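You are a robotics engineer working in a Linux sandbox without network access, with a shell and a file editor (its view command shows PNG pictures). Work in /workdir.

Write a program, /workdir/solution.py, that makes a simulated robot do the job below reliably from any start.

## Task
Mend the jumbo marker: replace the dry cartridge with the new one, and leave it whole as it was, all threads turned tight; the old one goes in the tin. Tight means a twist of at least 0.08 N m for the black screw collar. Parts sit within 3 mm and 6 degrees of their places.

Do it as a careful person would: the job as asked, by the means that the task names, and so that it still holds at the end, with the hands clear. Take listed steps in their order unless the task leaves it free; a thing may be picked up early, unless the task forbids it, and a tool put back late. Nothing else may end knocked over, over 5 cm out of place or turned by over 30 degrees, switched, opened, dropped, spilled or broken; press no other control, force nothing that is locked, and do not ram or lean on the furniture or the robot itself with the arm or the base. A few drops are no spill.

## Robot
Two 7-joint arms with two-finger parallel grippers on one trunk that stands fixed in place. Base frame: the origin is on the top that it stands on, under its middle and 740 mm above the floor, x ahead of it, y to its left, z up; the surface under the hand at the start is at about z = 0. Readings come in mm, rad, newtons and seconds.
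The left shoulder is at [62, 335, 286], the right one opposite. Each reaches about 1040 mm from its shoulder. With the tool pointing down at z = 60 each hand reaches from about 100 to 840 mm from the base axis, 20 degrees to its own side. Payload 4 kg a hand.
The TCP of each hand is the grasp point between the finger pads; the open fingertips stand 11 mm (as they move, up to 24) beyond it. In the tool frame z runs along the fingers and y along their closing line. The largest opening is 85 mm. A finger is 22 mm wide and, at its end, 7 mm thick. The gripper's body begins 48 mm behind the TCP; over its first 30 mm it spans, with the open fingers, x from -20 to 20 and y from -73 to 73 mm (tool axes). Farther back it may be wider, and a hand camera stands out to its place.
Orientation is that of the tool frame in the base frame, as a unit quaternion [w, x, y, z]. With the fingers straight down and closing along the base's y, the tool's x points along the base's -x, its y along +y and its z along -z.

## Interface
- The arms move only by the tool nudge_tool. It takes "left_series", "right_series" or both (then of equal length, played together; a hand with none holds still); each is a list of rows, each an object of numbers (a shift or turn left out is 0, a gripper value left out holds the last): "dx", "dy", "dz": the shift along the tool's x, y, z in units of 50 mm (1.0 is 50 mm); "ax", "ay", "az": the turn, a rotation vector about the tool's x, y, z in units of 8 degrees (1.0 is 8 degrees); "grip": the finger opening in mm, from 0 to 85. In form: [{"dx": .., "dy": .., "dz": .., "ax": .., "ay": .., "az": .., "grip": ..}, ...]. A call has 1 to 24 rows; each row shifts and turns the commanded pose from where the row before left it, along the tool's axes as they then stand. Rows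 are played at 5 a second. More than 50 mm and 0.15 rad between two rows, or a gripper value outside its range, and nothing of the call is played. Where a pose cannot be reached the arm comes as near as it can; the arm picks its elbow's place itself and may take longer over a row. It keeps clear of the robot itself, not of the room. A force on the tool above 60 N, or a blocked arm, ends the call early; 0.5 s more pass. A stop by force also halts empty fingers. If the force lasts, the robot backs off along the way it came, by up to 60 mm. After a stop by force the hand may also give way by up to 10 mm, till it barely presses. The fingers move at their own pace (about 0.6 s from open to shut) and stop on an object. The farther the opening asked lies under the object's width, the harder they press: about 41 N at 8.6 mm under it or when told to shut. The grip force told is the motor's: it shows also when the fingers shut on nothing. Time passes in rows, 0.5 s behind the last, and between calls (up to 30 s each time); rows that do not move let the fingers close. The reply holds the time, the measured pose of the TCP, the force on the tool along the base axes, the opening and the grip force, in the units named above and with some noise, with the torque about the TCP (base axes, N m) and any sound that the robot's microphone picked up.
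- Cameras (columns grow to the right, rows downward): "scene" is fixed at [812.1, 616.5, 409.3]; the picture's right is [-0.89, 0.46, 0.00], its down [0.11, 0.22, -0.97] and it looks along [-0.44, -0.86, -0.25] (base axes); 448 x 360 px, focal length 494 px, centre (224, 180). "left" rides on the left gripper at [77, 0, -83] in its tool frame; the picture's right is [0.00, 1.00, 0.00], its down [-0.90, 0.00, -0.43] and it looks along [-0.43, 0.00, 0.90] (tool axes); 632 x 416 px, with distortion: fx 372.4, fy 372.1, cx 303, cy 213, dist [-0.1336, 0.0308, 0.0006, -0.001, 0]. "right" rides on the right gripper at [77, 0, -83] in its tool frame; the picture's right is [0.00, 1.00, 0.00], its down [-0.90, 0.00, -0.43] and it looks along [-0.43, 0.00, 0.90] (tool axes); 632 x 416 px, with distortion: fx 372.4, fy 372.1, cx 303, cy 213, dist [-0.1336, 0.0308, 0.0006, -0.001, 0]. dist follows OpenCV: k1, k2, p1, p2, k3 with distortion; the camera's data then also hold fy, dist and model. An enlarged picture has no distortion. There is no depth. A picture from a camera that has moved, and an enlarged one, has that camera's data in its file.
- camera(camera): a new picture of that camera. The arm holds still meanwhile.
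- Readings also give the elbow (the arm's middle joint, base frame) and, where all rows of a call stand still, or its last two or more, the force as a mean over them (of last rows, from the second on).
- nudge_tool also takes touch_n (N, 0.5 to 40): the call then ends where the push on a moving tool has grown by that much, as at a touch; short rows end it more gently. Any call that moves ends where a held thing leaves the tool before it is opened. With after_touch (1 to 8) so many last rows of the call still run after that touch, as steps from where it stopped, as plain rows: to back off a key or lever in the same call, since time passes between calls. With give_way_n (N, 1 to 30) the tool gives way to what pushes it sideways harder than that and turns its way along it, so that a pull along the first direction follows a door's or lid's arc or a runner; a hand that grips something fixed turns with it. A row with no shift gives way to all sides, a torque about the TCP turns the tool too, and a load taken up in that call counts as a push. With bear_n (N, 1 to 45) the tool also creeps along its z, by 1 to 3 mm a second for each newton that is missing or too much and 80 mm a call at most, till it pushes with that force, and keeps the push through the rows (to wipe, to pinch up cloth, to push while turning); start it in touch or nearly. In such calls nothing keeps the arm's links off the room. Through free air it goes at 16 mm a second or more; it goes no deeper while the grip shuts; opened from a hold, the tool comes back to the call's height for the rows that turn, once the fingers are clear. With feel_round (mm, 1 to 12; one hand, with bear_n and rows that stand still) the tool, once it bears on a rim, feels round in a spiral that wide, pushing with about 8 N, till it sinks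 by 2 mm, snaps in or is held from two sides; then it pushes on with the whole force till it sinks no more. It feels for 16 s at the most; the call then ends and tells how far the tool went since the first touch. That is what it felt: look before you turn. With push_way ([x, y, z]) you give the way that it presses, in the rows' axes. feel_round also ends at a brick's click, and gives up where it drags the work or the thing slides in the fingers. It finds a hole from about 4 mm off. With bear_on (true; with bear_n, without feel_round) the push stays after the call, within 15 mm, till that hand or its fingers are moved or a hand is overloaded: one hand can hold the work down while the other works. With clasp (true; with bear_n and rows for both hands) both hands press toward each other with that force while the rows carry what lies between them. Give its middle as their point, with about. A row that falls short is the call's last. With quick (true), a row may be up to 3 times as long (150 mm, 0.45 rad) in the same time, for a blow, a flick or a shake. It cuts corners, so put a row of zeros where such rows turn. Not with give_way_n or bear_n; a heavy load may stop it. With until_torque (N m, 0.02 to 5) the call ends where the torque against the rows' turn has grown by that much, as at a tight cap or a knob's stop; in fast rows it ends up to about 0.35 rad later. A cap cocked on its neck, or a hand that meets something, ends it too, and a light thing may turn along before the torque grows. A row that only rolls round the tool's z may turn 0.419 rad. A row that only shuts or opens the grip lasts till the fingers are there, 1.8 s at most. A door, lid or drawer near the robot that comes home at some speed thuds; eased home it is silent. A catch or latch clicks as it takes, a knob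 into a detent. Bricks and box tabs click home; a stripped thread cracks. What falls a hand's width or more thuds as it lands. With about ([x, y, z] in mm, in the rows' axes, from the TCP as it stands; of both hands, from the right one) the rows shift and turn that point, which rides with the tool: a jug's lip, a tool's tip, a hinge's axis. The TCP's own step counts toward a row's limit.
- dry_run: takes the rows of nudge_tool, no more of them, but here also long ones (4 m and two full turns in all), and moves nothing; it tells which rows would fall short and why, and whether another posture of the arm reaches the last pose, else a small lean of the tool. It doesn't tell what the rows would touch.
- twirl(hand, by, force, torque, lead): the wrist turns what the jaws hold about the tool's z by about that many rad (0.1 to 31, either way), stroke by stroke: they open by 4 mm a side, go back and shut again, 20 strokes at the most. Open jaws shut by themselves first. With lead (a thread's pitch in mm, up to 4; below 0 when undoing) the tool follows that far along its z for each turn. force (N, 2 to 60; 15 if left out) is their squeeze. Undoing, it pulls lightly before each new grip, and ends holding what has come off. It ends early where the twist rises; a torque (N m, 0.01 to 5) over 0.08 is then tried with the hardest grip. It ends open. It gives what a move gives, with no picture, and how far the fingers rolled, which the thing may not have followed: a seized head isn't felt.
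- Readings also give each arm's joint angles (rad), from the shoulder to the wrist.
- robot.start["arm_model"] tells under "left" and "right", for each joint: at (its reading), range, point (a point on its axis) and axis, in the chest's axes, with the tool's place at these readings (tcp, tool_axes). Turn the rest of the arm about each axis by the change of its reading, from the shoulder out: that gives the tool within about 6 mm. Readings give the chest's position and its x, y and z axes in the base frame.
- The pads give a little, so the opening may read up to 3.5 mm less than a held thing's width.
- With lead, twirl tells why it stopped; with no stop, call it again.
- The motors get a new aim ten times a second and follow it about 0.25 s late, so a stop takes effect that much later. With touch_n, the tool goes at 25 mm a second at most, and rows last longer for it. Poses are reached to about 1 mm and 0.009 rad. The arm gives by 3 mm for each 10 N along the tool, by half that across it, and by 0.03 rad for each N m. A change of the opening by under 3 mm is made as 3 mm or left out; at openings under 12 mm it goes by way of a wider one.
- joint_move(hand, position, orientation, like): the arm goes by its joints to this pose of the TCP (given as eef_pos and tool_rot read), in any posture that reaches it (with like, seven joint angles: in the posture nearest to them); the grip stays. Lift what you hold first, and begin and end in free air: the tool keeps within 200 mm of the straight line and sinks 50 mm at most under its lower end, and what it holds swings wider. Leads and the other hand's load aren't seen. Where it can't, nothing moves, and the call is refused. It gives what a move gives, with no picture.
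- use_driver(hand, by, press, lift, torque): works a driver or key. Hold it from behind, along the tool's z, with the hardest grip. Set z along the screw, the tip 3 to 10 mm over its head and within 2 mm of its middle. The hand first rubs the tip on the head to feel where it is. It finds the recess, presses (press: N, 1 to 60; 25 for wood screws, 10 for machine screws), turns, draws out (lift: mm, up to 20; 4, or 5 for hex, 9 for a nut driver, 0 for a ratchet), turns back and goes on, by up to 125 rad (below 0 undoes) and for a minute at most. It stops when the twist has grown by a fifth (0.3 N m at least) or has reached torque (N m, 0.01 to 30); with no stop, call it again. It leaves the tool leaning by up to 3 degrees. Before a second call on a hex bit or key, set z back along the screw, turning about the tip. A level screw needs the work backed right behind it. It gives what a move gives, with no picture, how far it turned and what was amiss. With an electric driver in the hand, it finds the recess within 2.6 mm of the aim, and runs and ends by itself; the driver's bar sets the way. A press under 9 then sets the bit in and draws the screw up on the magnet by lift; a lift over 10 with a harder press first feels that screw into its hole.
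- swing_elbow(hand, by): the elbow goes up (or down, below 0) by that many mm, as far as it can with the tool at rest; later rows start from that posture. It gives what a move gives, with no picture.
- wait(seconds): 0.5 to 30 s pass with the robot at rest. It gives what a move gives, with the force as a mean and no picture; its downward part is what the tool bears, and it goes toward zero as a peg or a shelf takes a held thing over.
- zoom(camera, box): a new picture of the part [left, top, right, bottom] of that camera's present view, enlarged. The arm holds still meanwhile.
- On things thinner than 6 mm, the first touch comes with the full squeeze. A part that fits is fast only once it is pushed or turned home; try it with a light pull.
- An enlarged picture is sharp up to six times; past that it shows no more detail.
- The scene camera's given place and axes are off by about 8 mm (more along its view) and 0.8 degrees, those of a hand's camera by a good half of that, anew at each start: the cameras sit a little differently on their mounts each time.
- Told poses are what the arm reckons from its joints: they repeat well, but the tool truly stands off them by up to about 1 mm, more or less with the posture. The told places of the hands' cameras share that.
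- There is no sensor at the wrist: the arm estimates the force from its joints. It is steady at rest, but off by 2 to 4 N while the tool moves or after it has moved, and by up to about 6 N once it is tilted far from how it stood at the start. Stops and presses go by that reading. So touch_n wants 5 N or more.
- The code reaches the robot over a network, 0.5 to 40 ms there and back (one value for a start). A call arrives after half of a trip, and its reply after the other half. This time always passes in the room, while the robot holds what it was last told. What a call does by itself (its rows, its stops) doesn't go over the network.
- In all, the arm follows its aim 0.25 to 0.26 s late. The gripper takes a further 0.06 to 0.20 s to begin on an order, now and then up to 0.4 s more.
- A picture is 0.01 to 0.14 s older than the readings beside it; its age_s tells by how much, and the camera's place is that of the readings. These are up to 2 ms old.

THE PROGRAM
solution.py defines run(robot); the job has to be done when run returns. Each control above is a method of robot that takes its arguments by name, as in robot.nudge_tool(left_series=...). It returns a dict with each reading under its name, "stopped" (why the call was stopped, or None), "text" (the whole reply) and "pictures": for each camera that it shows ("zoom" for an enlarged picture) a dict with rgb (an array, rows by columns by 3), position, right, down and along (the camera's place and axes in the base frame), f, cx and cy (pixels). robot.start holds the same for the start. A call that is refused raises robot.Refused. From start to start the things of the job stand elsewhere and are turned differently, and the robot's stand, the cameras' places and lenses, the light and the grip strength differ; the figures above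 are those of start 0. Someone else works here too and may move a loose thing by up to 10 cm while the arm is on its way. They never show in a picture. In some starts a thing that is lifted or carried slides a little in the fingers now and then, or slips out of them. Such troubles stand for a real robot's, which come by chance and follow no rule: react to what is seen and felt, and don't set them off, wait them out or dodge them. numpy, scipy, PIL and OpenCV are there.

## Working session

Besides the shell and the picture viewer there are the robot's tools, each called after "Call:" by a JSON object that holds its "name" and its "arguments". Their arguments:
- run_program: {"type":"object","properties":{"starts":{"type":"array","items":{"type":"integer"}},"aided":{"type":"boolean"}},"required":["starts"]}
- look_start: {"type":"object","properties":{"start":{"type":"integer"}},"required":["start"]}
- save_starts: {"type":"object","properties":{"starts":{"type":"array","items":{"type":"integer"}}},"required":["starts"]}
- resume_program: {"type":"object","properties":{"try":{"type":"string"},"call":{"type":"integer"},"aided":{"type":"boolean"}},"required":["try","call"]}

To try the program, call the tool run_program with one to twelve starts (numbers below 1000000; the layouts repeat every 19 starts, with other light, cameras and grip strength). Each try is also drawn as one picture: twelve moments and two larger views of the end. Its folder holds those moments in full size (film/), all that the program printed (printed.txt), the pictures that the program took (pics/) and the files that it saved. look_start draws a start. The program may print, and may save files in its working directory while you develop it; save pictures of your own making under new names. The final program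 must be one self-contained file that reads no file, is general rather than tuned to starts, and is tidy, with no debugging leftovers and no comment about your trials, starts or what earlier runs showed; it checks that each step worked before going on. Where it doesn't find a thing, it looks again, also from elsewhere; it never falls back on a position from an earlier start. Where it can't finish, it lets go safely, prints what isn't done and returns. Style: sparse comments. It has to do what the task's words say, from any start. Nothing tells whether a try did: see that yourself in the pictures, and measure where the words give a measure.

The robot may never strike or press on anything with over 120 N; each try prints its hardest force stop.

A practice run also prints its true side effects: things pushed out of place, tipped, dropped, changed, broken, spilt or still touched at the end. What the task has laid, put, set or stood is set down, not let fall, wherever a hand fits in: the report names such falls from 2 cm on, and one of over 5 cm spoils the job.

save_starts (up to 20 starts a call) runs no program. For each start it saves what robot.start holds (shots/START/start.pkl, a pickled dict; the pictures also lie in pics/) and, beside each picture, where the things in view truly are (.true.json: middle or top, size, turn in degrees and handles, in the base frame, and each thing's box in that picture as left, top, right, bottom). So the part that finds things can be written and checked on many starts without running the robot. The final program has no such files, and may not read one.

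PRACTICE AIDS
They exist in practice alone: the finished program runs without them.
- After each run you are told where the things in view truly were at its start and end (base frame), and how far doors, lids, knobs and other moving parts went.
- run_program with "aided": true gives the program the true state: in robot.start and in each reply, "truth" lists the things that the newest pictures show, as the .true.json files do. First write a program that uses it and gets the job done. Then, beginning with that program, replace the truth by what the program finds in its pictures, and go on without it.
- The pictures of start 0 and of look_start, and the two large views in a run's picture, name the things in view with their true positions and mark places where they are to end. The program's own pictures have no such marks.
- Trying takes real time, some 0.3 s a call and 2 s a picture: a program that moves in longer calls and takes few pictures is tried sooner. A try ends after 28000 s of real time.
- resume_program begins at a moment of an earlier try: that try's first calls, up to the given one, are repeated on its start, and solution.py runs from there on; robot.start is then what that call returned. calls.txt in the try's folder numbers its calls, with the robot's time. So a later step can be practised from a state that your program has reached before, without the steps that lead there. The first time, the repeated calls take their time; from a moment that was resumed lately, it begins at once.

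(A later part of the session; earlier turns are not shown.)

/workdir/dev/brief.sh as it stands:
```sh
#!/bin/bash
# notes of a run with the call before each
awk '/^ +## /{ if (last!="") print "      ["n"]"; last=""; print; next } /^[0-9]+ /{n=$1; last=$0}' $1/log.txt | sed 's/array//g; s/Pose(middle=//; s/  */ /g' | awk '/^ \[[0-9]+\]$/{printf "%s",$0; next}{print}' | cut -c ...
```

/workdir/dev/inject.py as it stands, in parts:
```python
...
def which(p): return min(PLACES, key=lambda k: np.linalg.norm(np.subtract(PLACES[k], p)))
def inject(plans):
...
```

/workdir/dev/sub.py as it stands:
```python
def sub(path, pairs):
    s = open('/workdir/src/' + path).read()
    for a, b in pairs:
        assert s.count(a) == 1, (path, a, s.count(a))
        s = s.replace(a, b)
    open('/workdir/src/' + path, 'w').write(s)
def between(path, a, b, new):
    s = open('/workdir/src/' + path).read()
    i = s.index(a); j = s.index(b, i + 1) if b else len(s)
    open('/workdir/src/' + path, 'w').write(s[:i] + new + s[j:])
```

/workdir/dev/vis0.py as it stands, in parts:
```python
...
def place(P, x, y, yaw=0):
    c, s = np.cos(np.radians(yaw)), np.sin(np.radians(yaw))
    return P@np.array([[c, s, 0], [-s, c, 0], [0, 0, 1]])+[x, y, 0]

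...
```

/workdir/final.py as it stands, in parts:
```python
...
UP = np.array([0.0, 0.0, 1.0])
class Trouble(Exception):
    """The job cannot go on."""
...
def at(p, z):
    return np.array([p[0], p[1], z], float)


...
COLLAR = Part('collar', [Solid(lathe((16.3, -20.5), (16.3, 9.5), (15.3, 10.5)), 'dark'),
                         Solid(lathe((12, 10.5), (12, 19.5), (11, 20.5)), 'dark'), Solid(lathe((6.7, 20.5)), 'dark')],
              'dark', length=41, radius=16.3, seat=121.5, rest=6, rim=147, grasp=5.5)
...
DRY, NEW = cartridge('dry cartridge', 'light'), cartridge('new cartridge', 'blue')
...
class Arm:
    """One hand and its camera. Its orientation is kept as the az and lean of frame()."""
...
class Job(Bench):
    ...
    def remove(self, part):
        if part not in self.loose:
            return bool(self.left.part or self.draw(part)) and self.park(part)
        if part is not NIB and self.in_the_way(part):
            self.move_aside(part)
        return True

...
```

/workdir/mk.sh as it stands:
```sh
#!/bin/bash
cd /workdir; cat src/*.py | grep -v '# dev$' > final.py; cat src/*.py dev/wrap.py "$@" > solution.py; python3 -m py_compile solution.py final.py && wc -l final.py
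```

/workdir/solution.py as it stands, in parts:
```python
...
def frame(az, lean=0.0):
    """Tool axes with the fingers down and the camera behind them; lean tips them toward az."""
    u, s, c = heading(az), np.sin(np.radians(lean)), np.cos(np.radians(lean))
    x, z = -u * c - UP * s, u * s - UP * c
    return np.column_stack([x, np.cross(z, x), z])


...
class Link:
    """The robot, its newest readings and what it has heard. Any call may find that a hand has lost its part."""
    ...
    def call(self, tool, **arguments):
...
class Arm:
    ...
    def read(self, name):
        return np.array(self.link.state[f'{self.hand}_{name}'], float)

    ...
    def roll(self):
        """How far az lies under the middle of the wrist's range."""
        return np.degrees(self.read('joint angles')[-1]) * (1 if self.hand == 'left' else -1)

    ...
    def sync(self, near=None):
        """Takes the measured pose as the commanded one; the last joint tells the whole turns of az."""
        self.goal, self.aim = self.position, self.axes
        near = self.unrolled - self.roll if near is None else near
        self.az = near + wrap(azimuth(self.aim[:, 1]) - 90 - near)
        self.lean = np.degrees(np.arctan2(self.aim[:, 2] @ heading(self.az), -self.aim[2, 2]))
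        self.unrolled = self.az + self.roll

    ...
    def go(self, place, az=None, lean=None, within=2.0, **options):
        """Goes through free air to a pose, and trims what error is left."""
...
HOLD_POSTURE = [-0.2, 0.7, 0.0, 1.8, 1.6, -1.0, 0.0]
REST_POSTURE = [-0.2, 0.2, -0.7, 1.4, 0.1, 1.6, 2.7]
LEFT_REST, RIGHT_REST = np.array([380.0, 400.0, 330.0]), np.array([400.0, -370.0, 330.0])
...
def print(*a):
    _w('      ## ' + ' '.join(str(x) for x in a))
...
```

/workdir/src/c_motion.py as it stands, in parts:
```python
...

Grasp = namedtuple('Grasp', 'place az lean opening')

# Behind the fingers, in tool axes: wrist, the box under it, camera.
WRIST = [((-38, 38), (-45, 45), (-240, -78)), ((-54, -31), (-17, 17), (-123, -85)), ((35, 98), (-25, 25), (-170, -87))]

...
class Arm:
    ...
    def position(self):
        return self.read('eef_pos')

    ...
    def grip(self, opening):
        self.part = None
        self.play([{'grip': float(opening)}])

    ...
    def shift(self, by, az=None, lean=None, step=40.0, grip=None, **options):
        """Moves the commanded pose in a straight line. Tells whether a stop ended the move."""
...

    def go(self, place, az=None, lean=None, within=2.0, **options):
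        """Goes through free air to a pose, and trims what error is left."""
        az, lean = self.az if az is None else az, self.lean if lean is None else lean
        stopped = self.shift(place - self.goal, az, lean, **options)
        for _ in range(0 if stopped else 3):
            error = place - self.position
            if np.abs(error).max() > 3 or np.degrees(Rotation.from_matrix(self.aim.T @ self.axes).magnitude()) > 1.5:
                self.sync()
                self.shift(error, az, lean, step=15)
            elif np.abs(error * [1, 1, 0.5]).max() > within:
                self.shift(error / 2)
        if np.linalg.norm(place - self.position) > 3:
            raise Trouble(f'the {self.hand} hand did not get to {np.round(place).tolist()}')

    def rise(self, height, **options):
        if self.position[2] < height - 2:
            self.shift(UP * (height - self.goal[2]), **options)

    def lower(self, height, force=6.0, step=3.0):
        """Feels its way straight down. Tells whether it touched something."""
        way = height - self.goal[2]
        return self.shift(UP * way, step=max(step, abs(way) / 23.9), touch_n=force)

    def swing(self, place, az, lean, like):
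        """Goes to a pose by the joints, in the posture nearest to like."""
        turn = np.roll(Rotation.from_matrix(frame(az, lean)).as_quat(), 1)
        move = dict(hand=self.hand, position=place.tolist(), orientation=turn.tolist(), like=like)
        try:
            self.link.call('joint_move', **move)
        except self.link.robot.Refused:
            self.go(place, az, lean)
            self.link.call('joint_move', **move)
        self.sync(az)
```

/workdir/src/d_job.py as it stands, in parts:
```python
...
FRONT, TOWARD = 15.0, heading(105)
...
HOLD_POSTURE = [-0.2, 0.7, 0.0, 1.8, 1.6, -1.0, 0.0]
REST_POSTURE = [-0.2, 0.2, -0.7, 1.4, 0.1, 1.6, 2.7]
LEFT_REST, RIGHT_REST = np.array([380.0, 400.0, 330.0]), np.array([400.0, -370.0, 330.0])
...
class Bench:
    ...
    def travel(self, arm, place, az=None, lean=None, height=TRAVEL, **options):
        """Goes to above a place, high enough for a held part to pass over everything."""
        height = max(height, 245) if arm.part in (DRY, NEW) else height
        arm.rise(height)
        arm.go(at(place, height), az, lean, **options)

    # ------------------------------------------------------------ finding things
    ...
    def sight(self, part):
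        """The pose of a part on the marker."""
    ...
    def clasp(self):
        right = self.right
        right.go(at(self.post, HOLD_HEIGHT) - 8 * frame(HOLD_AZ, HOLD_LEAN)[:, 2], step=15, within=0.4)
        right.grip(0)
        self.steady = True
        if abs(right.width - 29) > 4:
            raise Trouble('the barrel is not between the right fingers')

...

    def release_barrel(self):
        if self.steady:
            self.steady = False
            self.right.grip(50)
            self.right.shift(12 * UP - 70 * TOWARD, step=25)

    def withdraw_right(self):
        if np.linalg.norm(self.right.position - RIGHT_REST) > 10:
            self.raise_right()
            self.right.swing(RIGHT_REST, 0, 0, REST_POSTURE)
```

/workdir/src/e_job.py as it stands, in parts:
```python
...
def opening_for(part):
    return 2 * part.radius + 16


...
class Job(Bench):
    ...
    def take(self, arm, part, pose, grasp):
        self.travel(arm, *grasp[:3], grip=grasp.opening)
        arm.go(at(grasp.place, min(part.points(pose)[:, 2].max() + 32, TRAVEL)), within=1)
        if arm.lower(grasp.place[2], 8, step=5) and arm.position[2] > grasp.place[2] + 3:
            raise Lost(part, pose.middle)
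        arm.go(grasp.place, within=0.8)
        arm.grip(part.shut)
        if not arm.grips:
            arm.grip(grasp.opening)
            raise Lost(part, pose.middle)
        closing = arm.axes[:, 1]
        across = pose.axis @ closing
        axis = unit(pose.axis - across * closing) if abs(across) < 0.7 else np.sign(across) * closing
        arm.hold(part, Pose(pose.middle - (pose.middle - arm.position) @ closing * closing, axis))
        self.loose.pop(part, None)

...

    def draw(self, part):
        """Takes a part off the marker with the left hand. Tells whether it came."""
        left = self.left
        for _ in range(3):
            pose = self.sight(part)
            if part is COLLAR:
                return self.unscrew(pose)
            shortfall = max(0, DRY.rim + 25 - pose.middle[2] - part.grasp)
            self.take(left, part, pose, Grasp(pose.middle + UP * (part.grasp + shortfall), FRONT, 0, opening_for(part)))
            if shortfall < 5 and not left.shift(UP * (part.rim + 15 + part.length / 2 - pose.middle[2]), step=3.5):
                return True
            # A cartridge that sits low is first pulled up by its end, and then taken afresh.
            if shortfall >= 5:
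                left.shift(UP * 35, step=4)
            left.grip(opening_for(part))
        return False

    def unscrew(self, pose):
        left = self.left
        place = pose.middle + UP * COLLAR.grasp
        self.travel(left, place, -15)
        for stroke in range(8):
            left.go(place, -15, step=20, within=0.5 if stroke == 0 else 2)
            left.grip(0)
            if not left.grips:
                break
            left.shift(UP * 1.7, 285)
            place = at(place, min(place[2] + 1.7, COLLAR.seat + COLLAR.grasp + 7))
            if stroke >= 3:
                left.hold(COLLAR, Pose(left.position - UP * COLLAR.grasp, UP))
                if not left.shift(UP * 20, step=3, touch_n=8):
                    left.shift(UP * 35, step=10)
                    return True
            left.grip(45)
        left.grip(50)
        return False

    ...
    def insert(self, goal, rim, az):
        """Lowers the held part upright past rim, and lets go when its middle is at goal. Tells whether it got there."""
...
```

```bash
cd /workdir && cut -c1-700 runs/030_start55/log.txt | grep -v '^left_\|^right_\|^chest\|^clock'; sed -n '/DROPPING/,/## board/p' runs/029_start55/log.txt | grep -v ' cam \| zoo ' | cut -c1-220
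```

```text
start   {NEW(375,49,74,45,0) NIB(375,49,138,28,0) COL(579,37,26,42,90) CAP(481,57,27,-135,0) BAR(375,49,63,45,0) BOARD(396,28,22,45,0) TIN(248,-120,23,45,0) LEAF(273,299,133,42,0)}
      ## [ 3.01 -0.93  1.55  1.76  0.93  1.48  1.27] [391.1 361.1 544.1] [ 0.    1.2  -0.26  1.91  1.77 -1.17 -0.08] [ 451.9 -335.1  439. ]
1 dry l
      ## left hand would fall short: row 10, 11, 12, 13, 14, 15, 16 (row 10: joint 1 at its end (1 is at the shoulder); short by 6.0 mm and 0.0 rad; another posture of the arm reaches the last pose)
2 dry l
      ## left hand would fall short: row 14, 16 (row 14: joint 1 at its end (1 is at the shoulder); short by 5.0 mm and 0.0 rad; another posture of the arm reaches the last pose)
3 dry l
      ## every row is in reach
4 nud l t395 [375.7,48.0,330.4] az14.8 ln0.2 F[-1.1,-2.0,-1.5] Tz-0.05 w49.6 g0 oz81.6 J[3.0,-0.8,1.4,1.5,0.8,1.7,1.4] 
5 joi l t404 [376.0,47.8,330.2] az14.9 ln0.1 F[-1.9,-1.4,-0.3] Tz0.0 w49.6 g0 oz81.6 J[0.0,0.5,-1.1,1.4,0.4,1.5,1.8] 
6 nud l t405 [579.2,35.2,209.9] az14.9 ln-0.1 F[-2.2,-0.5,-0.7] Tz0.01 w49.6 g0 oz81.6 J[0.2,0.9,-0.9,1.0,0.7,1.5,2.0] 
      ## DROPPING tilted collar
92 nud l t156 [545.9,101.1,210.3] az-239.7 ln-70.2 F[0.8,1.4,2.2] Tz-0.34 w46.6 g0 oz81.3 oT0.33  >> heard: thud   {COL(580,36,26,42,90)}
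93 nud l t160 [546.5,100.9,210.6] az-115.2 ln0.5 F[-1.9,-1.9,-2.7] Tz-0.15 w46.6 g0 oz81.3 oT0.31    {COL(579,37,26,42,90)}
94 nud l t161 [546.5,101.2,210.4] az-115.3 ln0.5 F[-2.1,-0.6,-2.1] Tz-0.18 w46.6 g0 oz81.3 oT0.33 
      ## lost collar [546.5 101.2 210.4]
95 nud l t162 [546.5,101.2,210.4] az-115.3 ln0.5 F[-2.2,-0.6,-2.1] Tz-0.18 w50.0 g0 oz81.3 oT0.31 
96 nud l t163 [545.7,99.9,270.2] az-115.3 ln0.5 F[-1.5,-1.0,-1.1] Tz-0.08 w50.0 g0 oz81.3 oT0.33 
97 nud l t164 [557.8,146.2,269.8] az-115.4 ln-0.2 F[-1.5,0.9,-1.7] Tz0.02 w50.0 g0 oz81.3 oT0.32 
98 nud r t165 [377.1,41.2,81.3] az-75.1 ln-79.8 F[4.2,-1.5,-1.7] Tz0.31 w50.3 g0 oz269.6 oT-0.01    {NIB(375,50,138,45,0)}
99 nud r t166 [395.7,-26.7,93.4] az-75.2 ln-79.8 F[1.2,-2.3,-2.5] Tz-0.03 w50.3 g0 oz269.7 oT-0.02 
100 nud r t168 [395.1,-26.0,301.3] az-74.9 ln-79.8 F[2.5,-1.7,-2.0] Tz-0.01 w50.3 g0 oz269.6 oT-0.01 
101 joi r t170 [414.0,-97.3,300.5] az-75.2 ln-79.9 F[4.8,-0.1,-1.9] Tz0.46 w50.3 g0 oz269.7 oT-0.01 
102 joi r t181 [399.9,-369.9,330.4] az-0.1 ln0.0 F[1.1,-0.6,-0.3] Tz0.11 w50.3 g0 oz269.7 oT0.0 
103 dry l
104 nud l t186 [549.0,111.0,269.0] az55.2 ln0.2 F[-2.3,-0.5,-0.9] Tz0.1 w84.7 g0 oz330.3 oT0.12 
105 nud l t188 [546.0,100.4,269.8] az0.0 ln0.2 F[-0.6,-0.1,-0.9] Tz-0.19 w84.7 g0 oz330.3 oT0.13 
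      ## spotted collar 0.8825684 [579.5  36.7  25.3] 132
107 dry l
108 dry l
109 dry l
110 dry l
111 dry l
112 dry l
113 dry l
114 nud l t190 [470.2,36.5,209.6] az0.3 ln0.5 F[-1.1,0.5,-0.5] Tz0.05 w84.7 g0 oz330.2 oT0.12 
117 dry l
118 nud l t196 [546.4,113.7,209.5] az-169.3 ln-0.3 F[-1.1,-0.6,-0.4] Tz-0.03 w84.7 g0 oz330.3 oT0.12 
119 nud l t198 [578.8,146.2,209.4] az-89.8 ln-0.1 F[-3.2,-1.8,-0.8] Tz-0.05 w84.7 g0 oz330.3 oT0.13 
      ## examined Pose(middle=array([579.7 ,  35.57,  25.62]), axis=array([ 0.66, -0.75, -0.01])) 0.7191011235955056
122 dry l
123 dry l
124 dry l
125 dry l
126 nud l t200 [508.4,119.8,209.9] az-49.7 ln0.3 F[-1.7,-1.5,-0.5] Tz-0.06 w84.7 g0 oz330.2 oT0.14 
      ## votes [ 0.81  0.    0.44 -0.21] Pose(middle=array([579.75,  35.54,  25.37]), axis=array([ 0.66, -0.75, -0.02])) 0.7777777777777778
129 nud l t202 [508.1,119.8,269.9] az-49.8 ln0.4 F[-1.4,-0.6,-0.1] Tz0.0 w84.7 g0 oz330.3 oT0.11 
130 nud l t207 [491.5,115.9,270.1] az-237.0 ln0.1 F[-2.4,0.7,0.6] Tz0.0 w84.7 g0 oz330.3 oT0.13 
131 nud l t210 [482.5,113.4,270.1] az13.7 ln-0.2 F[-2.0,0.0,-0.6] Tz-0.02 w84.7 g0 oz330.3 oT0.14 
      ## board [ 0.17 -0.41  0.07] [1.  0.9]
```

```bash
cd /workdir && ./mk.sh; cat >> solution.py <<'EOF'
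def _run(robot):
    link = Link(robot); left, right = link.arms
    print(left.read('joint angles'), left.read('elbow'), right.read('joint angles'), right.read('elbow'))
    right.sync(-75)
    def tryit(place, az, lean, like):
        turn = np.roll(Rotation.from_matrix(frame(az, lean)).as_quat(), 1)
        try: link.call('joint_move', hand='right', position=list(map(float, place)), orientation=turn.tolist(), **({'like': like} if like else {})); right.sync(az); return True
        except robot.Refused: return False
    for k in range(3):
        if tryit(RIGHT_REST, 0, 0, REST_POSTURE): return
    right.go(RIGHT_REST, 0, 0)
    print(right.read('elbow'))
    for k in range(2):
        if tryit(RIGHT_REST, 0, 0, REST_POSTURE): return
    right.go(RIGHT_REST, -90, 0)
    print(right.read('elbow'))
    tryit(RIGHT_REST, -90, 0, REST_POSTURE[:6] + [1.2])
    print(right.read('elbow'))
    tryit(np.array([469, -145, 300]), -75, -80, HOLD_POSTURE)
    for k in range(3):
        tryit(RIGHT_REST, -75, 0, REST_POSTURE[:6] + [1.2]); print(right.read('elbow'))
        tryit(np.array([469, -145, 300]), -75, -80, HOLD_POSTURE)
EOF
```

```text
1224 final.py
```

Call:
{"name": "resume_program", "arguments": {"try": "029_start1", "call": 49, "aided": true}}

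```text
start 1: the program ran to its end; ended at 80 s after 2 calls; force stops 0; side effects: none; picture: runs/031_start1/film.png
truly, at the start (base frame, mm): cartridge middle [424.0, 170.0, 69.0], turned 90.0 degrees; black screw collar middle [430.0, 0.0, 122.0], turned 90.0 degrees; jumbo marker cap middle [430.0, 0.0, 150.0], turned 90.0 degrees; tin top [460.0, -210.0, 13.0], turned 90.0 degrees; jumbo marker barrel middle [430.0, 0.0, 63.0], turned 90.0 degrees; jumbo marker leaflet middle [184.0, 8.0, 133.0], turned 92.0 degrees; tin middle [460.0, -210.0, 23.0], turned 90.0 degrees; refill work board middle [460.0, 0.0, 22.0], turned 90.0 degrees
truly, at the end (base frame, mm): cartridge middle [424.0, 170.0, 69.0], turned 90.0 degrees; felt nib middle [430.0, 0.0, 138.0], turned 90.0 degrees; black screw collar middle [430.0, 0.0, 122.0], turned 90.0 degrees; jumbo marker cap middle [534.0, 143.0, 24.0], turned -17.0 degrees; tin top [460.0, -210.0, 13.0], turned 90.0 degrees; jumbo marker barrel middle [430.0, 0.0, 63.0], turned 90.0 degrees; refill work board middle [460.0, 0.0, 22.0], turned 90.0 degrees; tin middle [460.0, -210.0, 23.0], turned 90.0 degrees; jumbo marker leaflet middle [184.0, 8.0, 133.0], turned 92.0 degrees
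```

```bash
cd /workdir && cut -c1-300 runs/031_start1/log.txt
```

```text
start   {NEW(424,170,69,90,0) COL(430,0,122,90,0) CAP(534,143,24,-17,91) BAR(430,0,63,90,0) TIN(460,-210,23,90,0) BOARD(460,0,22,90,0) LEAF(184,8,133,92,0)}
      ## [-0.03  0.41 -0.47  1.51  0.19  1.26  2.42] [224.  341.1 673. ] [-0.3   0.77 -0.13  1.65  2.1  -1.68 -0.68] [ 337.3 -421.9  588.9]
1 joint_move REFUSED it found no way there; nothing moved
2 joi r t80 [400.2,-369.9,329.9] az0.2 ln0.0 F[-1.3,0.5,0.3] Tz-0.13 w50.4 g0 oz269.4 J[-1.2,0.3,-1.4,1.7,0.3,1.4,2.9] 
```

```bash
cd /workdir && cat > /tmp/e.py <<'EOF'
import sys; sys.path.insert(0, 'dev')
from sub import sub, between
sub('c_motion.py', [
('''    def go(self, place, az=None, lean=None, within=2.0, **options):
        """Goes through free air to a pose, and trims what error is left."""''',
'''    def go(self, place, az=None, lean=None, within=2.0, short=3.0, **options):
        """Goes through free air to a pose, and trims what error is left; it may end short by so much."""'''),
('''        if np.linalg.norm(place - self.position) > 3:
            raise Trouble(f'the {self.hand} hand did not get to {np.round(place).tolist()}')
''', '''        missed = np.linalg.norm(place - self.position)
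        if missed > 3:
            self.sync()
        if missed > short:
            raise Trouble(f'the {self.hand} hand did not get to {np.round(place).tolist()}')
'''),
])
between('c_motion.py', '    def swing(self', None, '''    def swing(self, place, az, lean, like):
        """Goes to a pose by the joints, in the posture nearest to like; where no way is found, as it can."""
        turn = np.roll(Rotation.from_matrix(frame(az, lean)).as_quat(), 1)
        for attempt in range(8):
            with suppress(self.link.robot.Refused):
                self.link.call('joint_move', hand=self.hand, position=place.tolist(), orientation=turn.tolist(), like=like)
                return self.sync(az)
            if attempt == 3:
                self.go(place, az, lean)

    def unwind(self):
        """Brings the first joint back from near the end of its range, high above everything."""
        if abs(self.read('joint angles')[0]) > 2.2:
            self.rise(420)
            self.shift(UP * 0, self.az + self.roll, 0)
            self.swing(self.goal, self.az, 0, EASY_POSTURE)
''')
sub('c_motion.py', [('''Grasp = namedtuple('Grasp', 'place az lean opening')
''', '''Grasp = namedtuple('Grasp', 'place az lean opening')

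EASY_POSTURE = [0.0, 0.3, 0.0, 1.5, 0.0, 1.4, 0.0]
''')])
sub('d_job.py', [
('''REST_POSTURE = [-0.2, 0.2, -0.7, 1.4, 0.1, 1.6, 2.7]''', '''REST_POSTURE = [-0.2, 0.2, -0.7, 1.4, 0.1, 1.6, 2.4]'''),
('self.right.swing(RIGHT_REST, 0, 0, REST_POSTURE)', 'self.right.swing(RIGHT_REST, -25, 0, REST_POSTURE)'),
('''        arm.rise(height)
        arm.go(at(place, height), az, lean, **options)
''', '''        az, lean = arm.az if az is None else az, arm.lean if lean is None else lean
        arm.rise(height)
        arm.unwind()
        arm.go(at(place, height), az, lean, short=80, **options)
'''),
('''    def release_barrel(self):''', '''    def reseat_barrel(self):
        """Sets the barrel back in its block, should a pull have brought it up. Tells whether it was free of the left hand."""
        left, right = self.left, self.right
        pulled, held = left.position[2], right.goal[2]
        right.lower(held - 20, 8)
        free, sunk = left.position[2] > pulled - 1, held - right.position[2]
        print('reseat', left.position[2] - pulled, sunk)  # dev
        if free and sunk < 3:
            right.shift(UP * (held - right.goal[2]))
            return True
        right.grip(50)
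        if not free:
            left.lower(left.goal[2] - 70, 8)
            left.grip(50)
        self.clasp()
        return free

    def release_barrel(self):'''),
])
between('e_job.py', '    def draw(self, part):', '    def unscrew(self', '''    def draw(self, part):
        """Takes a part off the marker with the left hand. Tells whether it came."""
        left = self.left
        for _ in range(4):
            pose = self.sight(part)
            if part is COLLAR:
                return self.unscrew(pose) and self.reseat_barrel()
            shortfall = max(0, DRY.rim + 25 - pose.middle[2] - part.grasp)
            self.take(left, part, pose, Grasp(pose.middle + UP * (part.grasp + shortfall), FRONT, 0, opening_for(part)))
            # A cartridge that sits low is first pulled up by its end, and then taken afresh.
            way = 35 if shortfall > 5 else part.rim + 30 + part.length / 2 - pose.middle[2]
            if left.shift(UP * way, step=4) or shortfall > 5:
                left.grip(opening_for(part))
            if self.reseat_barrel() and left.part:
                return True
        return False

''')
sub('e_job.py', [('''        if not arm.grips:
            arm.grip(grasp.opening)
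''', '''        if not arm.grips or min(abs(arm.width - size) for size in (2 * part.radius, part.length)) > 4:
            arm.grip(grasp.opening)
''')])
EOF
python3 /tmp/e.py; grep -h -A1 'touch=8$\|touch=8 ' runs/02[5-9]*/log.txt | head -0; grep -ho 'w[0-9.]* g[1-9][0-9] ' runs/02[5-9]*/log.txt | awk '{print int(substr($1,2)+0.5)}' | sort -n | uniq -c
```

```text
    169 0
      1 11
    476 12
    100 19
    587 20
      1 25
     56 29
    331 30
     38 31
    609 32
    242 33
```

```bash
cd /workdir && cat > dev/q2.py <<'EOF'
def barrel_slide(plans):
    global _run
    base = _run
    def go(robot):
        todo = list(plans(which(robot.start['pictures']['scene']['position'])))
        shift = Arm.shift
        def rigged(self, by, *a, **o):
            for name, way, joined in todo:
                if self.hand == 'left' and self.part and self.part.name.startswith(name) and o.get('step') == 4 and by[2] > 30:
                    todo.remove((name, way, joined)); print('SLIDING barrel', name, way)
                    right = self.link.arms[1]; right.grip(36); shift(self, UP * way, step=4); right.grip(0)
                    return False if joined else shift(self, by - UP * way, step=4)
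            return shift(self, by, *a, **o)
        Arm.shift = rigged
        base(robot)
    _run = go
barrel_slide(lambda key: {9: [('cap', 12, False), ('dry', 10, False)], 3: [('cap', 25, True)], 5: [('cap', 40, True)], 6: [('dry', 20, True)]}.get(key, []))
inject(lambda key: {9: [('cap', 2, .95)], 1: [('cap', 1, .9, -70, 90)], 36: [('cap', 1, .9, -70, 0)], 55: [('collar', 1, .8, -70, 120)]}.get(key, []))
EOF
./mk.sh dev/inject.py dev/q2.py
```

```text
1253 final.py
```

Call:
{"name": "run_program", "arguments": {"starts": [9,1,36,55,3,5,6], "aided": true}}

```text
start 9: the program ran to its end; ended at 877 s after 625 calls; force stops 0; side effects: none; picture: runs/032_start9/film.png
truly, at the start (base frame, mm): cartridge middle [424.0, 170.0, 69.0], turned 90.0 degrees; black screw collar middle [430.0, 0.0, 122.0], turned 90.0 degrees; jumbo marker cap middle [430.0, 0.0, 150.0], turned 90.0 degrees; tin top [460.0, -210.0, 13.0], turned 90.0 degrees; jumbo marker barrel middle [430.0, 0.0, 63.0], turned 90.0 degrees; jumbo marker leaflet middle [172.0, 25.0, 133.0], turned 92.0 degrees; tin middle [460.0, -210.0, 23.0], turned 90.0 degrees; refill work board middle [460.0, 0.0, 22.0], turned 90.0 degrees
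truly, at the end (base frame, mm): felt nib middle [430.0, -2.0, 138.0], turned 90.0 degrees; black screw collar middle [430.0, -1.0, 122.0], turned -151.0 degrees; jumbo marker cap middle [549.0, 65.0, 24.0], turned 43.0 degrees; dry cartridge middle [460.0, -210.0, 23.0], turned 18.0 degrees; tin top [460.0, -211.0, 13.0], turned 90.0 degrees; jumbo marker barrel middle [430.0, -1.0, 63.0], turned 90.0 degrees; tin middle [460.0, -211.0, 23.0], turned 90.0 degrees; refill work board middle [460.0, -1.0, 22.0], turned 90.0 degrees; jumbo marker leaflet middle [172.0, 25.0, 133.0], turned 92.0 degrees

start 1: the program ran to its end; ended at 723 s after 493 calls; force stops 0; side effects: none; picture: runs/032_start1/film.png
truly, at the start (base frame, mm): cartridge middle [424.0, 170.0, 69.0], turned 90.0 degrees; black screw collar middle [430.0, 0.0, 122.0], turned 90.0 degrees; jumbo marker cap middle [430.0, 0.0, 150.0], turned 90.0 degrees; tin top [460.0, -210.0, 13.0], turned 90.0 degrees; jumbo marker barrel middle [430.0, 0.0, 63.0], turned 90.0 degrees; jumbo marker leaflet middle [184.0, 8.0, 133.0], turned 92.0 degrees; tin middle [460.0, -210.0, 23.0], turned 90.0 degrees; refill work board middle [460.0, 0.0, 22.0], turned 90.0 degrees
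truly, at the end (base frame, mm): black screw collar middle [431.0, -1.0, 122.0], turned -62.0 degrees; jumbo marker cap middle [431.0, -1.0, 150.0], turned -145.0 degrees; dry cartridge middle [456.0, -209.0, 23.0], turned 22.0 degrees; tin top [460.0, -210.0, 13.0], turned 90.0 degrees; jumbo marker barrel middle [431.0, -1.0, 63.0], turned 88.0 degrees; tin middle [460.0, -210.0, 23.0], turned 90.0 degrees; refill work board middle [460.0, 0.0, 22.0], turned 90.0 degrees; jumbo marker leaflet middle [184.0, 8.0, 133.0], turned 92.0 degrees

start 36: the program ran to its end; ended at 782 s after 552 calls; force stops 0; side effects: none; picture: runs/032_start36/film.png
truly, at the start (base frame, mm): cartridge middle [491.0, 174.0, 69.0], turned 45.0 degrees; black screw collar middle [375.0, 49.0, 122.0], turned 45.0 degrees; jumbo marker cap middle [375.0, 49.0, 150.0], turned 45.0 degrees; tin top [247.0, -120.0, 13.0], turned 45.0 degrees; jumbo marker leaflet middle [273.0, 300.0, 133.0], turned 42.0 degrees; jumbo marker barrel middle [375.0, 49.0, 63.0], turned 45.0 degrees; tin middle [247.0, -120.0, 23.0], turned 45.0 degrees; refill work board middle [396.0, 28.0, 22.0], turned 45.0 degrees
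truly, at the end (base frame, mm): black screw collar middle [375.0, 49.0, 122.0], turned 75.0 degrees; jumbo marker cap middle [375.0, 49.0, 150.0], turned -58.0 degrees; dry cartridge middle [248.0, -117.0, 23.0], turned -26.0 degrees; jumbo marker barrel middle [375.0, 49.0, 63.0], turned 33.0 degrees; refill work board middle [396.0, 28.0, 22.0], turned 45.0 degrees; tin middle [248.0, -120.0, 23.0], turned 45.0 degrees; jumbo marker leaflet middle [273.0, 300.0, 133.0], turned 42.0 degrees

start 55: the program ran to its end; ended at 691 s after 452 calls; force stops 0; side effects: none; picture: runs/032_start55/film.png
truly, at the start (base frame, mm): cartridge middle [491.0, 174.0, 69.0], turned 45.0 degrees; black screw collar middle [375.0, 49.0, 122.0], turned 45.0 degrees; jumbo marker cap middle [375.0, 49.0, 150.0], turned 45.0 degrees; tin top [247.0, -120.0, 13.0], turned 45.0 degrees; jumbo marker leaflet middle [273.0, 299.0, 133.0], turned 42.0 degrees; jumbo marker barrel middle [375.0, 49.0, 63.0], turned 45.0 degrees; refill work board middle [396.0, 28.0, 22.0], turned 45.0 degrees
truly, at the end (base frame, mm): cartridge middle [376.0, 49.0, 74.0], turned 31.0 degrees; felt nib middle [376.0, 49.0, 138.0], turned -77.0 degrees; black screw collar middle [375.0, 49.0, 122.0], turned -11.0 degrees; jumbo marker cap middle [375.0, 49.0, 150.0], turned 45.0 degrees; dry cartridge middle [245.0, -117.0, 23.0], turned -26.0 degrees; tin top [248.0, -120.0, 13.0], turned 45.0 degrees; jumbo marker barrel middle [375.0, 49.0, 63.0], turned 31.0 degrees; refill work board middle [396.0, 28.0, 22.0], turned 45.0 degrees; tin middle [248.0, -120.0, 23.0], turned 45.0 degrees; jumbo marker leaflet middle [273.0, 299.0, 133.0], turned 42.0 degrees

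start 3: the program ran to its end; ended at 520 s after 359 calls; force stops 0; side effects: none; picture: runs/032_start3/film.png
truly, at the start (base frame, mm): cartridge middle [424.0, 170.0, 69.0], turned 90.0 degrees; black screw collar middle [430.0, 0.0, 122.0], turned 90.0 degrees; jumbo marker cap middle [430.0, 0.0, 150.0], turned 90.0 degrees; tin top [460.0, -210.0, 13.0], turned 90.0 degrees; jumbo marker barrel middle [430.0, 0.0, 63.0], turned 90.0 degrees; refill work board middle [460.0, 0.0, 22.0], turned 90.0 degrees; jumbo marker leaflet middle [178.0, -26.0, 133.0], turned 93.0 degrees; tin middle [460.0, -210.0, 23.0], turned 90.0 degrees
truly, at the end (base frame, mm): black screw collar middle [430.0, -1.0, 122.0], turned -152.0 degrees; jumbo marker cap middle [430.0, -1.0, 150.0], turned 90.0 degrees; dry cartridge middle [461.0, -208.0, 23.0], turned 22.0 degrees; tin top [460.0, -211.0, 13.0], turned 90.0 degrees; jumbo marker barrel middle [430.0, -1.0, 63.0], turned 87.0 degrees; tin middle [460.0, -211.0, 23.0], turned 90.0 degrees; refill work board middle [460.0, -1.0, 22.0], turned 90.0 degrees; jumbo marker leaflet middle [178.0, -26.0, 133.0], turned 93.0 degrees

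start 5: the program ran to its end; ended at 572 s after 408 calls; force stops 0; side effects: none; picture: runs/032_start5/film.png
truly, at the start (base frame, mm): cartridge middle [424.0, 220.0, 69.0], turned 90.0 degrees; black screw collar middle [430.0, 50.0, 122.0], turned 90.0 degrees; jumbo marker cap middle [430.0, 50.0, 150.0], turned 90.0 degrees; tin top [460.0, -160.0, 13.0], turned 90.0 degrees; tin middle [460.0, -160.0, 23.0], turned 90.0 degrees; jumbo marker barrel middle [430.0, 50.0, 63.0], turned 90.0 degrees; refill work board middle [460.0, 50.0, 22.0], turned 90.0 degrees; jumbo marker leaflet middle [183.0, 52.0, 133.0], turned 92.0 degrees
truly, at the end (base frame, mm): black screw collar middle [431.0, 50.0, 122.0], turned -154.0 degrees; jumbo marker cap middle [431.0, 50.0, 150.0], turned 90.0 degrees; dry cartridge middle [460.0, -158.0, 23.0], turned 22.0 degrees; tin top [461.0, -160.0, 13.0], turned 90.0 degrees; jumbo marker barrel middle [431.0, 50.0, 63.0], turned 88.0 degrees; tin middle [461.0, -160.0, 23.0], turned 90.0 degrees; refill work board middle [461.0, 50.0, 22.0], turned 90.0 degrees; jumbo marker leaflet middle [183.0, 52.0, 133.0], turned 92.0 degrees

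start 6: the program ran to its end; ended at 508 s after 357 calls; force stops 0; side effects: none; picture: runs/032_start6/film.png
truly, at the start (base frame, mm): cartridge middle [424.0, 220.0, 69.0], turned 90.0 degrees; black screw collar middle [430.0, 50.0, 122.0], turned 90.0 degrees; jumbo marker cap middle [430.0, 50.0, 150.0], turned 90.0 degrees; tin top [460.0, -160.0, 13.0], turned 90.0 degrees; tin middle [460.0, -160.0, 23.0], turned 90.0 degrees; jumbo marker barrel middle [430.0, 50.0, 63.0], turned 90.0 degrees; jumbo marker leaflet middle [180.0, 9.0, 133.0], turned 87.0 degrees; refill work board middle [460.0, 50.0, 22.0], turned 90.0 degrees
truly, at the end (base frame, mm): black screw collar middle [430.0, 49.0, 122.0], turned -153.0 degrees; jumbo marker cap middle [430.0, 49.0, 150.0], turned 90.0 degrees; dry cartridge middle [461.0, -160.0, 23.0], turned 22.0 degrees; tin top [460.0, -160.0, 13.0], turned 90.0 degrees; jumbo marker barrel middle [430.0, 49.0, 63.0], turned 88.0 degrees; tin middle [460.0, -160.0, 23.0], turned 90.0 degrees; refill work board middle [460.0, 50.0, 22.0], turned 90.0 degrees; jumbo marker leaflet middle [180.0, 9.0, 133.0], turned 87.0 degrees
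```

```bash
cd /workdir; grep -h 'reseat\|SLIDING' runs/032_start{9,3,5,6}/log.txt | cut -c1-80; echo; sed -n '/DROPPING/,$p' runs/032_start9/log.txt > /tmp/l/log.txt; dev/brief.sh /tmp/l 130 | head -70
```

```text
      ## SLIDING barrel cap 12
      ## reseat -0.5 11.400000000000006
      ## reseat -0.30000000000001137 0.8999999999999915
      ## reseat -0.5 1.0000000000000142
      ## SLIDING barrel dry 10
      ## reseat -0.09999999999999432 9.599999999999994
      ## reseat -0.30000000000001137 0.4000000000000057
      ## SLIDING barrel cap 25
      ## reseat -3.0999999999999943 2.000000000000014
      ## reseat -0.39999999999997726 0.5
      ## reseat -0.8000000000000114 0.5
      ## reseat -0.5 0.5
      ## reseat -0.30000000000001137 0.5
      ## reseat 3.8000000000000114 0.5
      ## SLIDING barrel cap 40
      ## reseat -3.4000000000000057 3.799999999999983
      ## reseat -0.4000000000000057 -0.4999999999999858
      ## reseat 0.0 -0.29999999999999716
      ## reseat -0.5 -0.29999999999999716
      ## reseat -0.20000000000001705 -0.5
      ## reseat 2.700000000000017 -0.5
      ## reseat 0.4000000000000057 -0.39999999999997726
      ## reseat -0.30000000000001137 -0.30000000000001137
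      ## reseat -0.19999999999998863 -0.29999999999999716
      ## SLIDING barrel dry 20
      ## reseat 0.0 16.900000000000006
      ## reseat -0.6999999999999886 -0.20000000000000284
      ## reseat 4.400000000000006 -0.09999999999999432

 ## DROPPING cap
 [395] ## lost cap [429.7 -3.1 209.5]
 [399] ## sight cap [-1.01 -1.72 12.9 ] 0.1222707423580786
 [402] ## sight cap [ 1.61 -0.26 12.61] 0.16228070175438597
 [412] ## spotted cap 0.7690649 [537.7 132.4 24.2] 20
 [420] ## examined ([542.2 , 136.48, 23.36]), axis=([ 0.92, 0.4 , -0.02])) 0.9212598425196851
 [428] ## votes [ 0.88 -0.05 0.92 0.29] ([541.47, 135.79, 24.38]), axis=([-0.92, -0.38, -0.02])) 0.6839622641509434
 [430] ## refind cap [ 0.31 -0.46 0.02] 1.0
 [439] ## lost cap [464.2 120. 271.1]
 [443] ## spotted cap 0.87407446 [547.2 148. 24.2] 4
 [451] ## examined ([542.09, 148.47, 29.07]), axis=([0.01, 0.02, 1. ])) 0.8326530612244898
 [459] ## votes [0.94 0. 0.93 0.6 ] ([541.93, 148.13, 27.47]), axis=([ 0. , 0.01, -1. ])) 0.8150943396226416
 [461] ## refind cap [ 0.18 -0.06 0.02] 0.989247311827957
 [463] ## refind cap [-0.05 -0.19 0.02] 0.9354838709677419
 [483] ## lost cap [545.98 58.96 31.82]
 [490] ## spotted cap 0.92298865 [551.48 69.46 24.2 ] 76
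 [498] ## examined ([551.09, 69.71, 23.2 ]), axis=([0.27, 0.96, 0.01])) 0.9019607843137255
 [506] ## votes [0.9 0.01 0.87 0.3 ] ([551.4 , 68.98, 24.44]), axis=([-0.28, -0.96, -0.07])) 0.8302180685358256
 [508] ## refind cap [0.33 0.32 0.05] 0.8387096774193549
 [510] ## refind cap [-0.04 -0.07 0.05] 0.9032258064516129
 [525] ## lost cap [545.02 58.05 25.31]
 [531] ## spotted cap 0.9039298 [545.52 56.05 24.2 ] 164
 [539] ## examined ([544.55, 57.35, 24.1 ]), axis=([-0.96, 0.27, -0.03])) 0.879746835443038
 [547] ## votes [ 0.91 0.3 0.91 -0.05] ([544.66, 57.14, 24.38]), axis=([-0.96, 0.27, -0.03])) 0.8602825745682888
 [549] ## refind cap [-0.18 -0.54 0.02] 0.9838709677419355
 [560] ## lost cap [534.7 59.5 182.4]
 [567] ## spotted cap 0.87573004 [570.2 45. 24.2] 164
 [575] ## examined ([568.34, 45.49, 24.5 ]), axis=([-0.96, 0.29, -0.01])) 0.996078431372549
 [583] ## votes [ 0.96 0.15 0.84 -0.09] ([568.39, 45.56, 24.7 ]), axis=([-0.96, 0.28, -0.03])) 0.9392361111111112
 [585] ## refind cap [ 0.1 0.14 -0.02] 1.0
 [598] ## board [ 0.89 -0.44 0.34] [0.67 1. ]
 [613] ## Stopped: the left hand did not get to [420.0, -5.0, 210.0]. Not done: fit the cap.
```

```bash
cd /workdir && for d in runs/032_start*; do echo "$d j1 left: $(grep ' l t' $d/log.txt | grep -o 'J\[[^,]*' | cut -c3- | sort -n | sed -n '1p;$p' | tr '\n' ' ') right: $(grep ' r t' $d/log.txt | grep -o 'J\[[^,]*' | cut -c3- | sort -n | sed -n '1p;$p' | tr '\n' ' ') joi-l $(grep -c ' joi l' $d/log.txt) refused $(grep -c REFUSED $d/log.txt) short $(grep -c 'out of reach' $d/log.txt)"; done
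```

```text
runs/032_start1 j1 left: -0.6 1.2  right: -0.6 0.8  joi-l 0 refused 0 short 0
runs/032_start3 j1 left: -0.0 1.2  right: -0.3 0.8  joi-l 0 refused 0 short 0
runs/032_start36 j1 left: -0.7 1.5  right: -0.7 2.5  joi-l 0 refused 8 short 5
runs/032_start5 j1 left: -0.3 1.1  right: -0.2 0.8  joi-l 0 refused 0 short 0
runs/032_start55 j1 left: -0.1 2.5  right: -0.6 2.5  joi-l 1 refused 8 short 0
runs/032_start6 j1 left: 0.1 1.3  right: -0.2 0.9  joi-l 0 refused 0 short 0
runs/032_start9 j1 left: -0.4 1.7  right: -0.6 0.8  joi-l 0 refused 0 short 12
```

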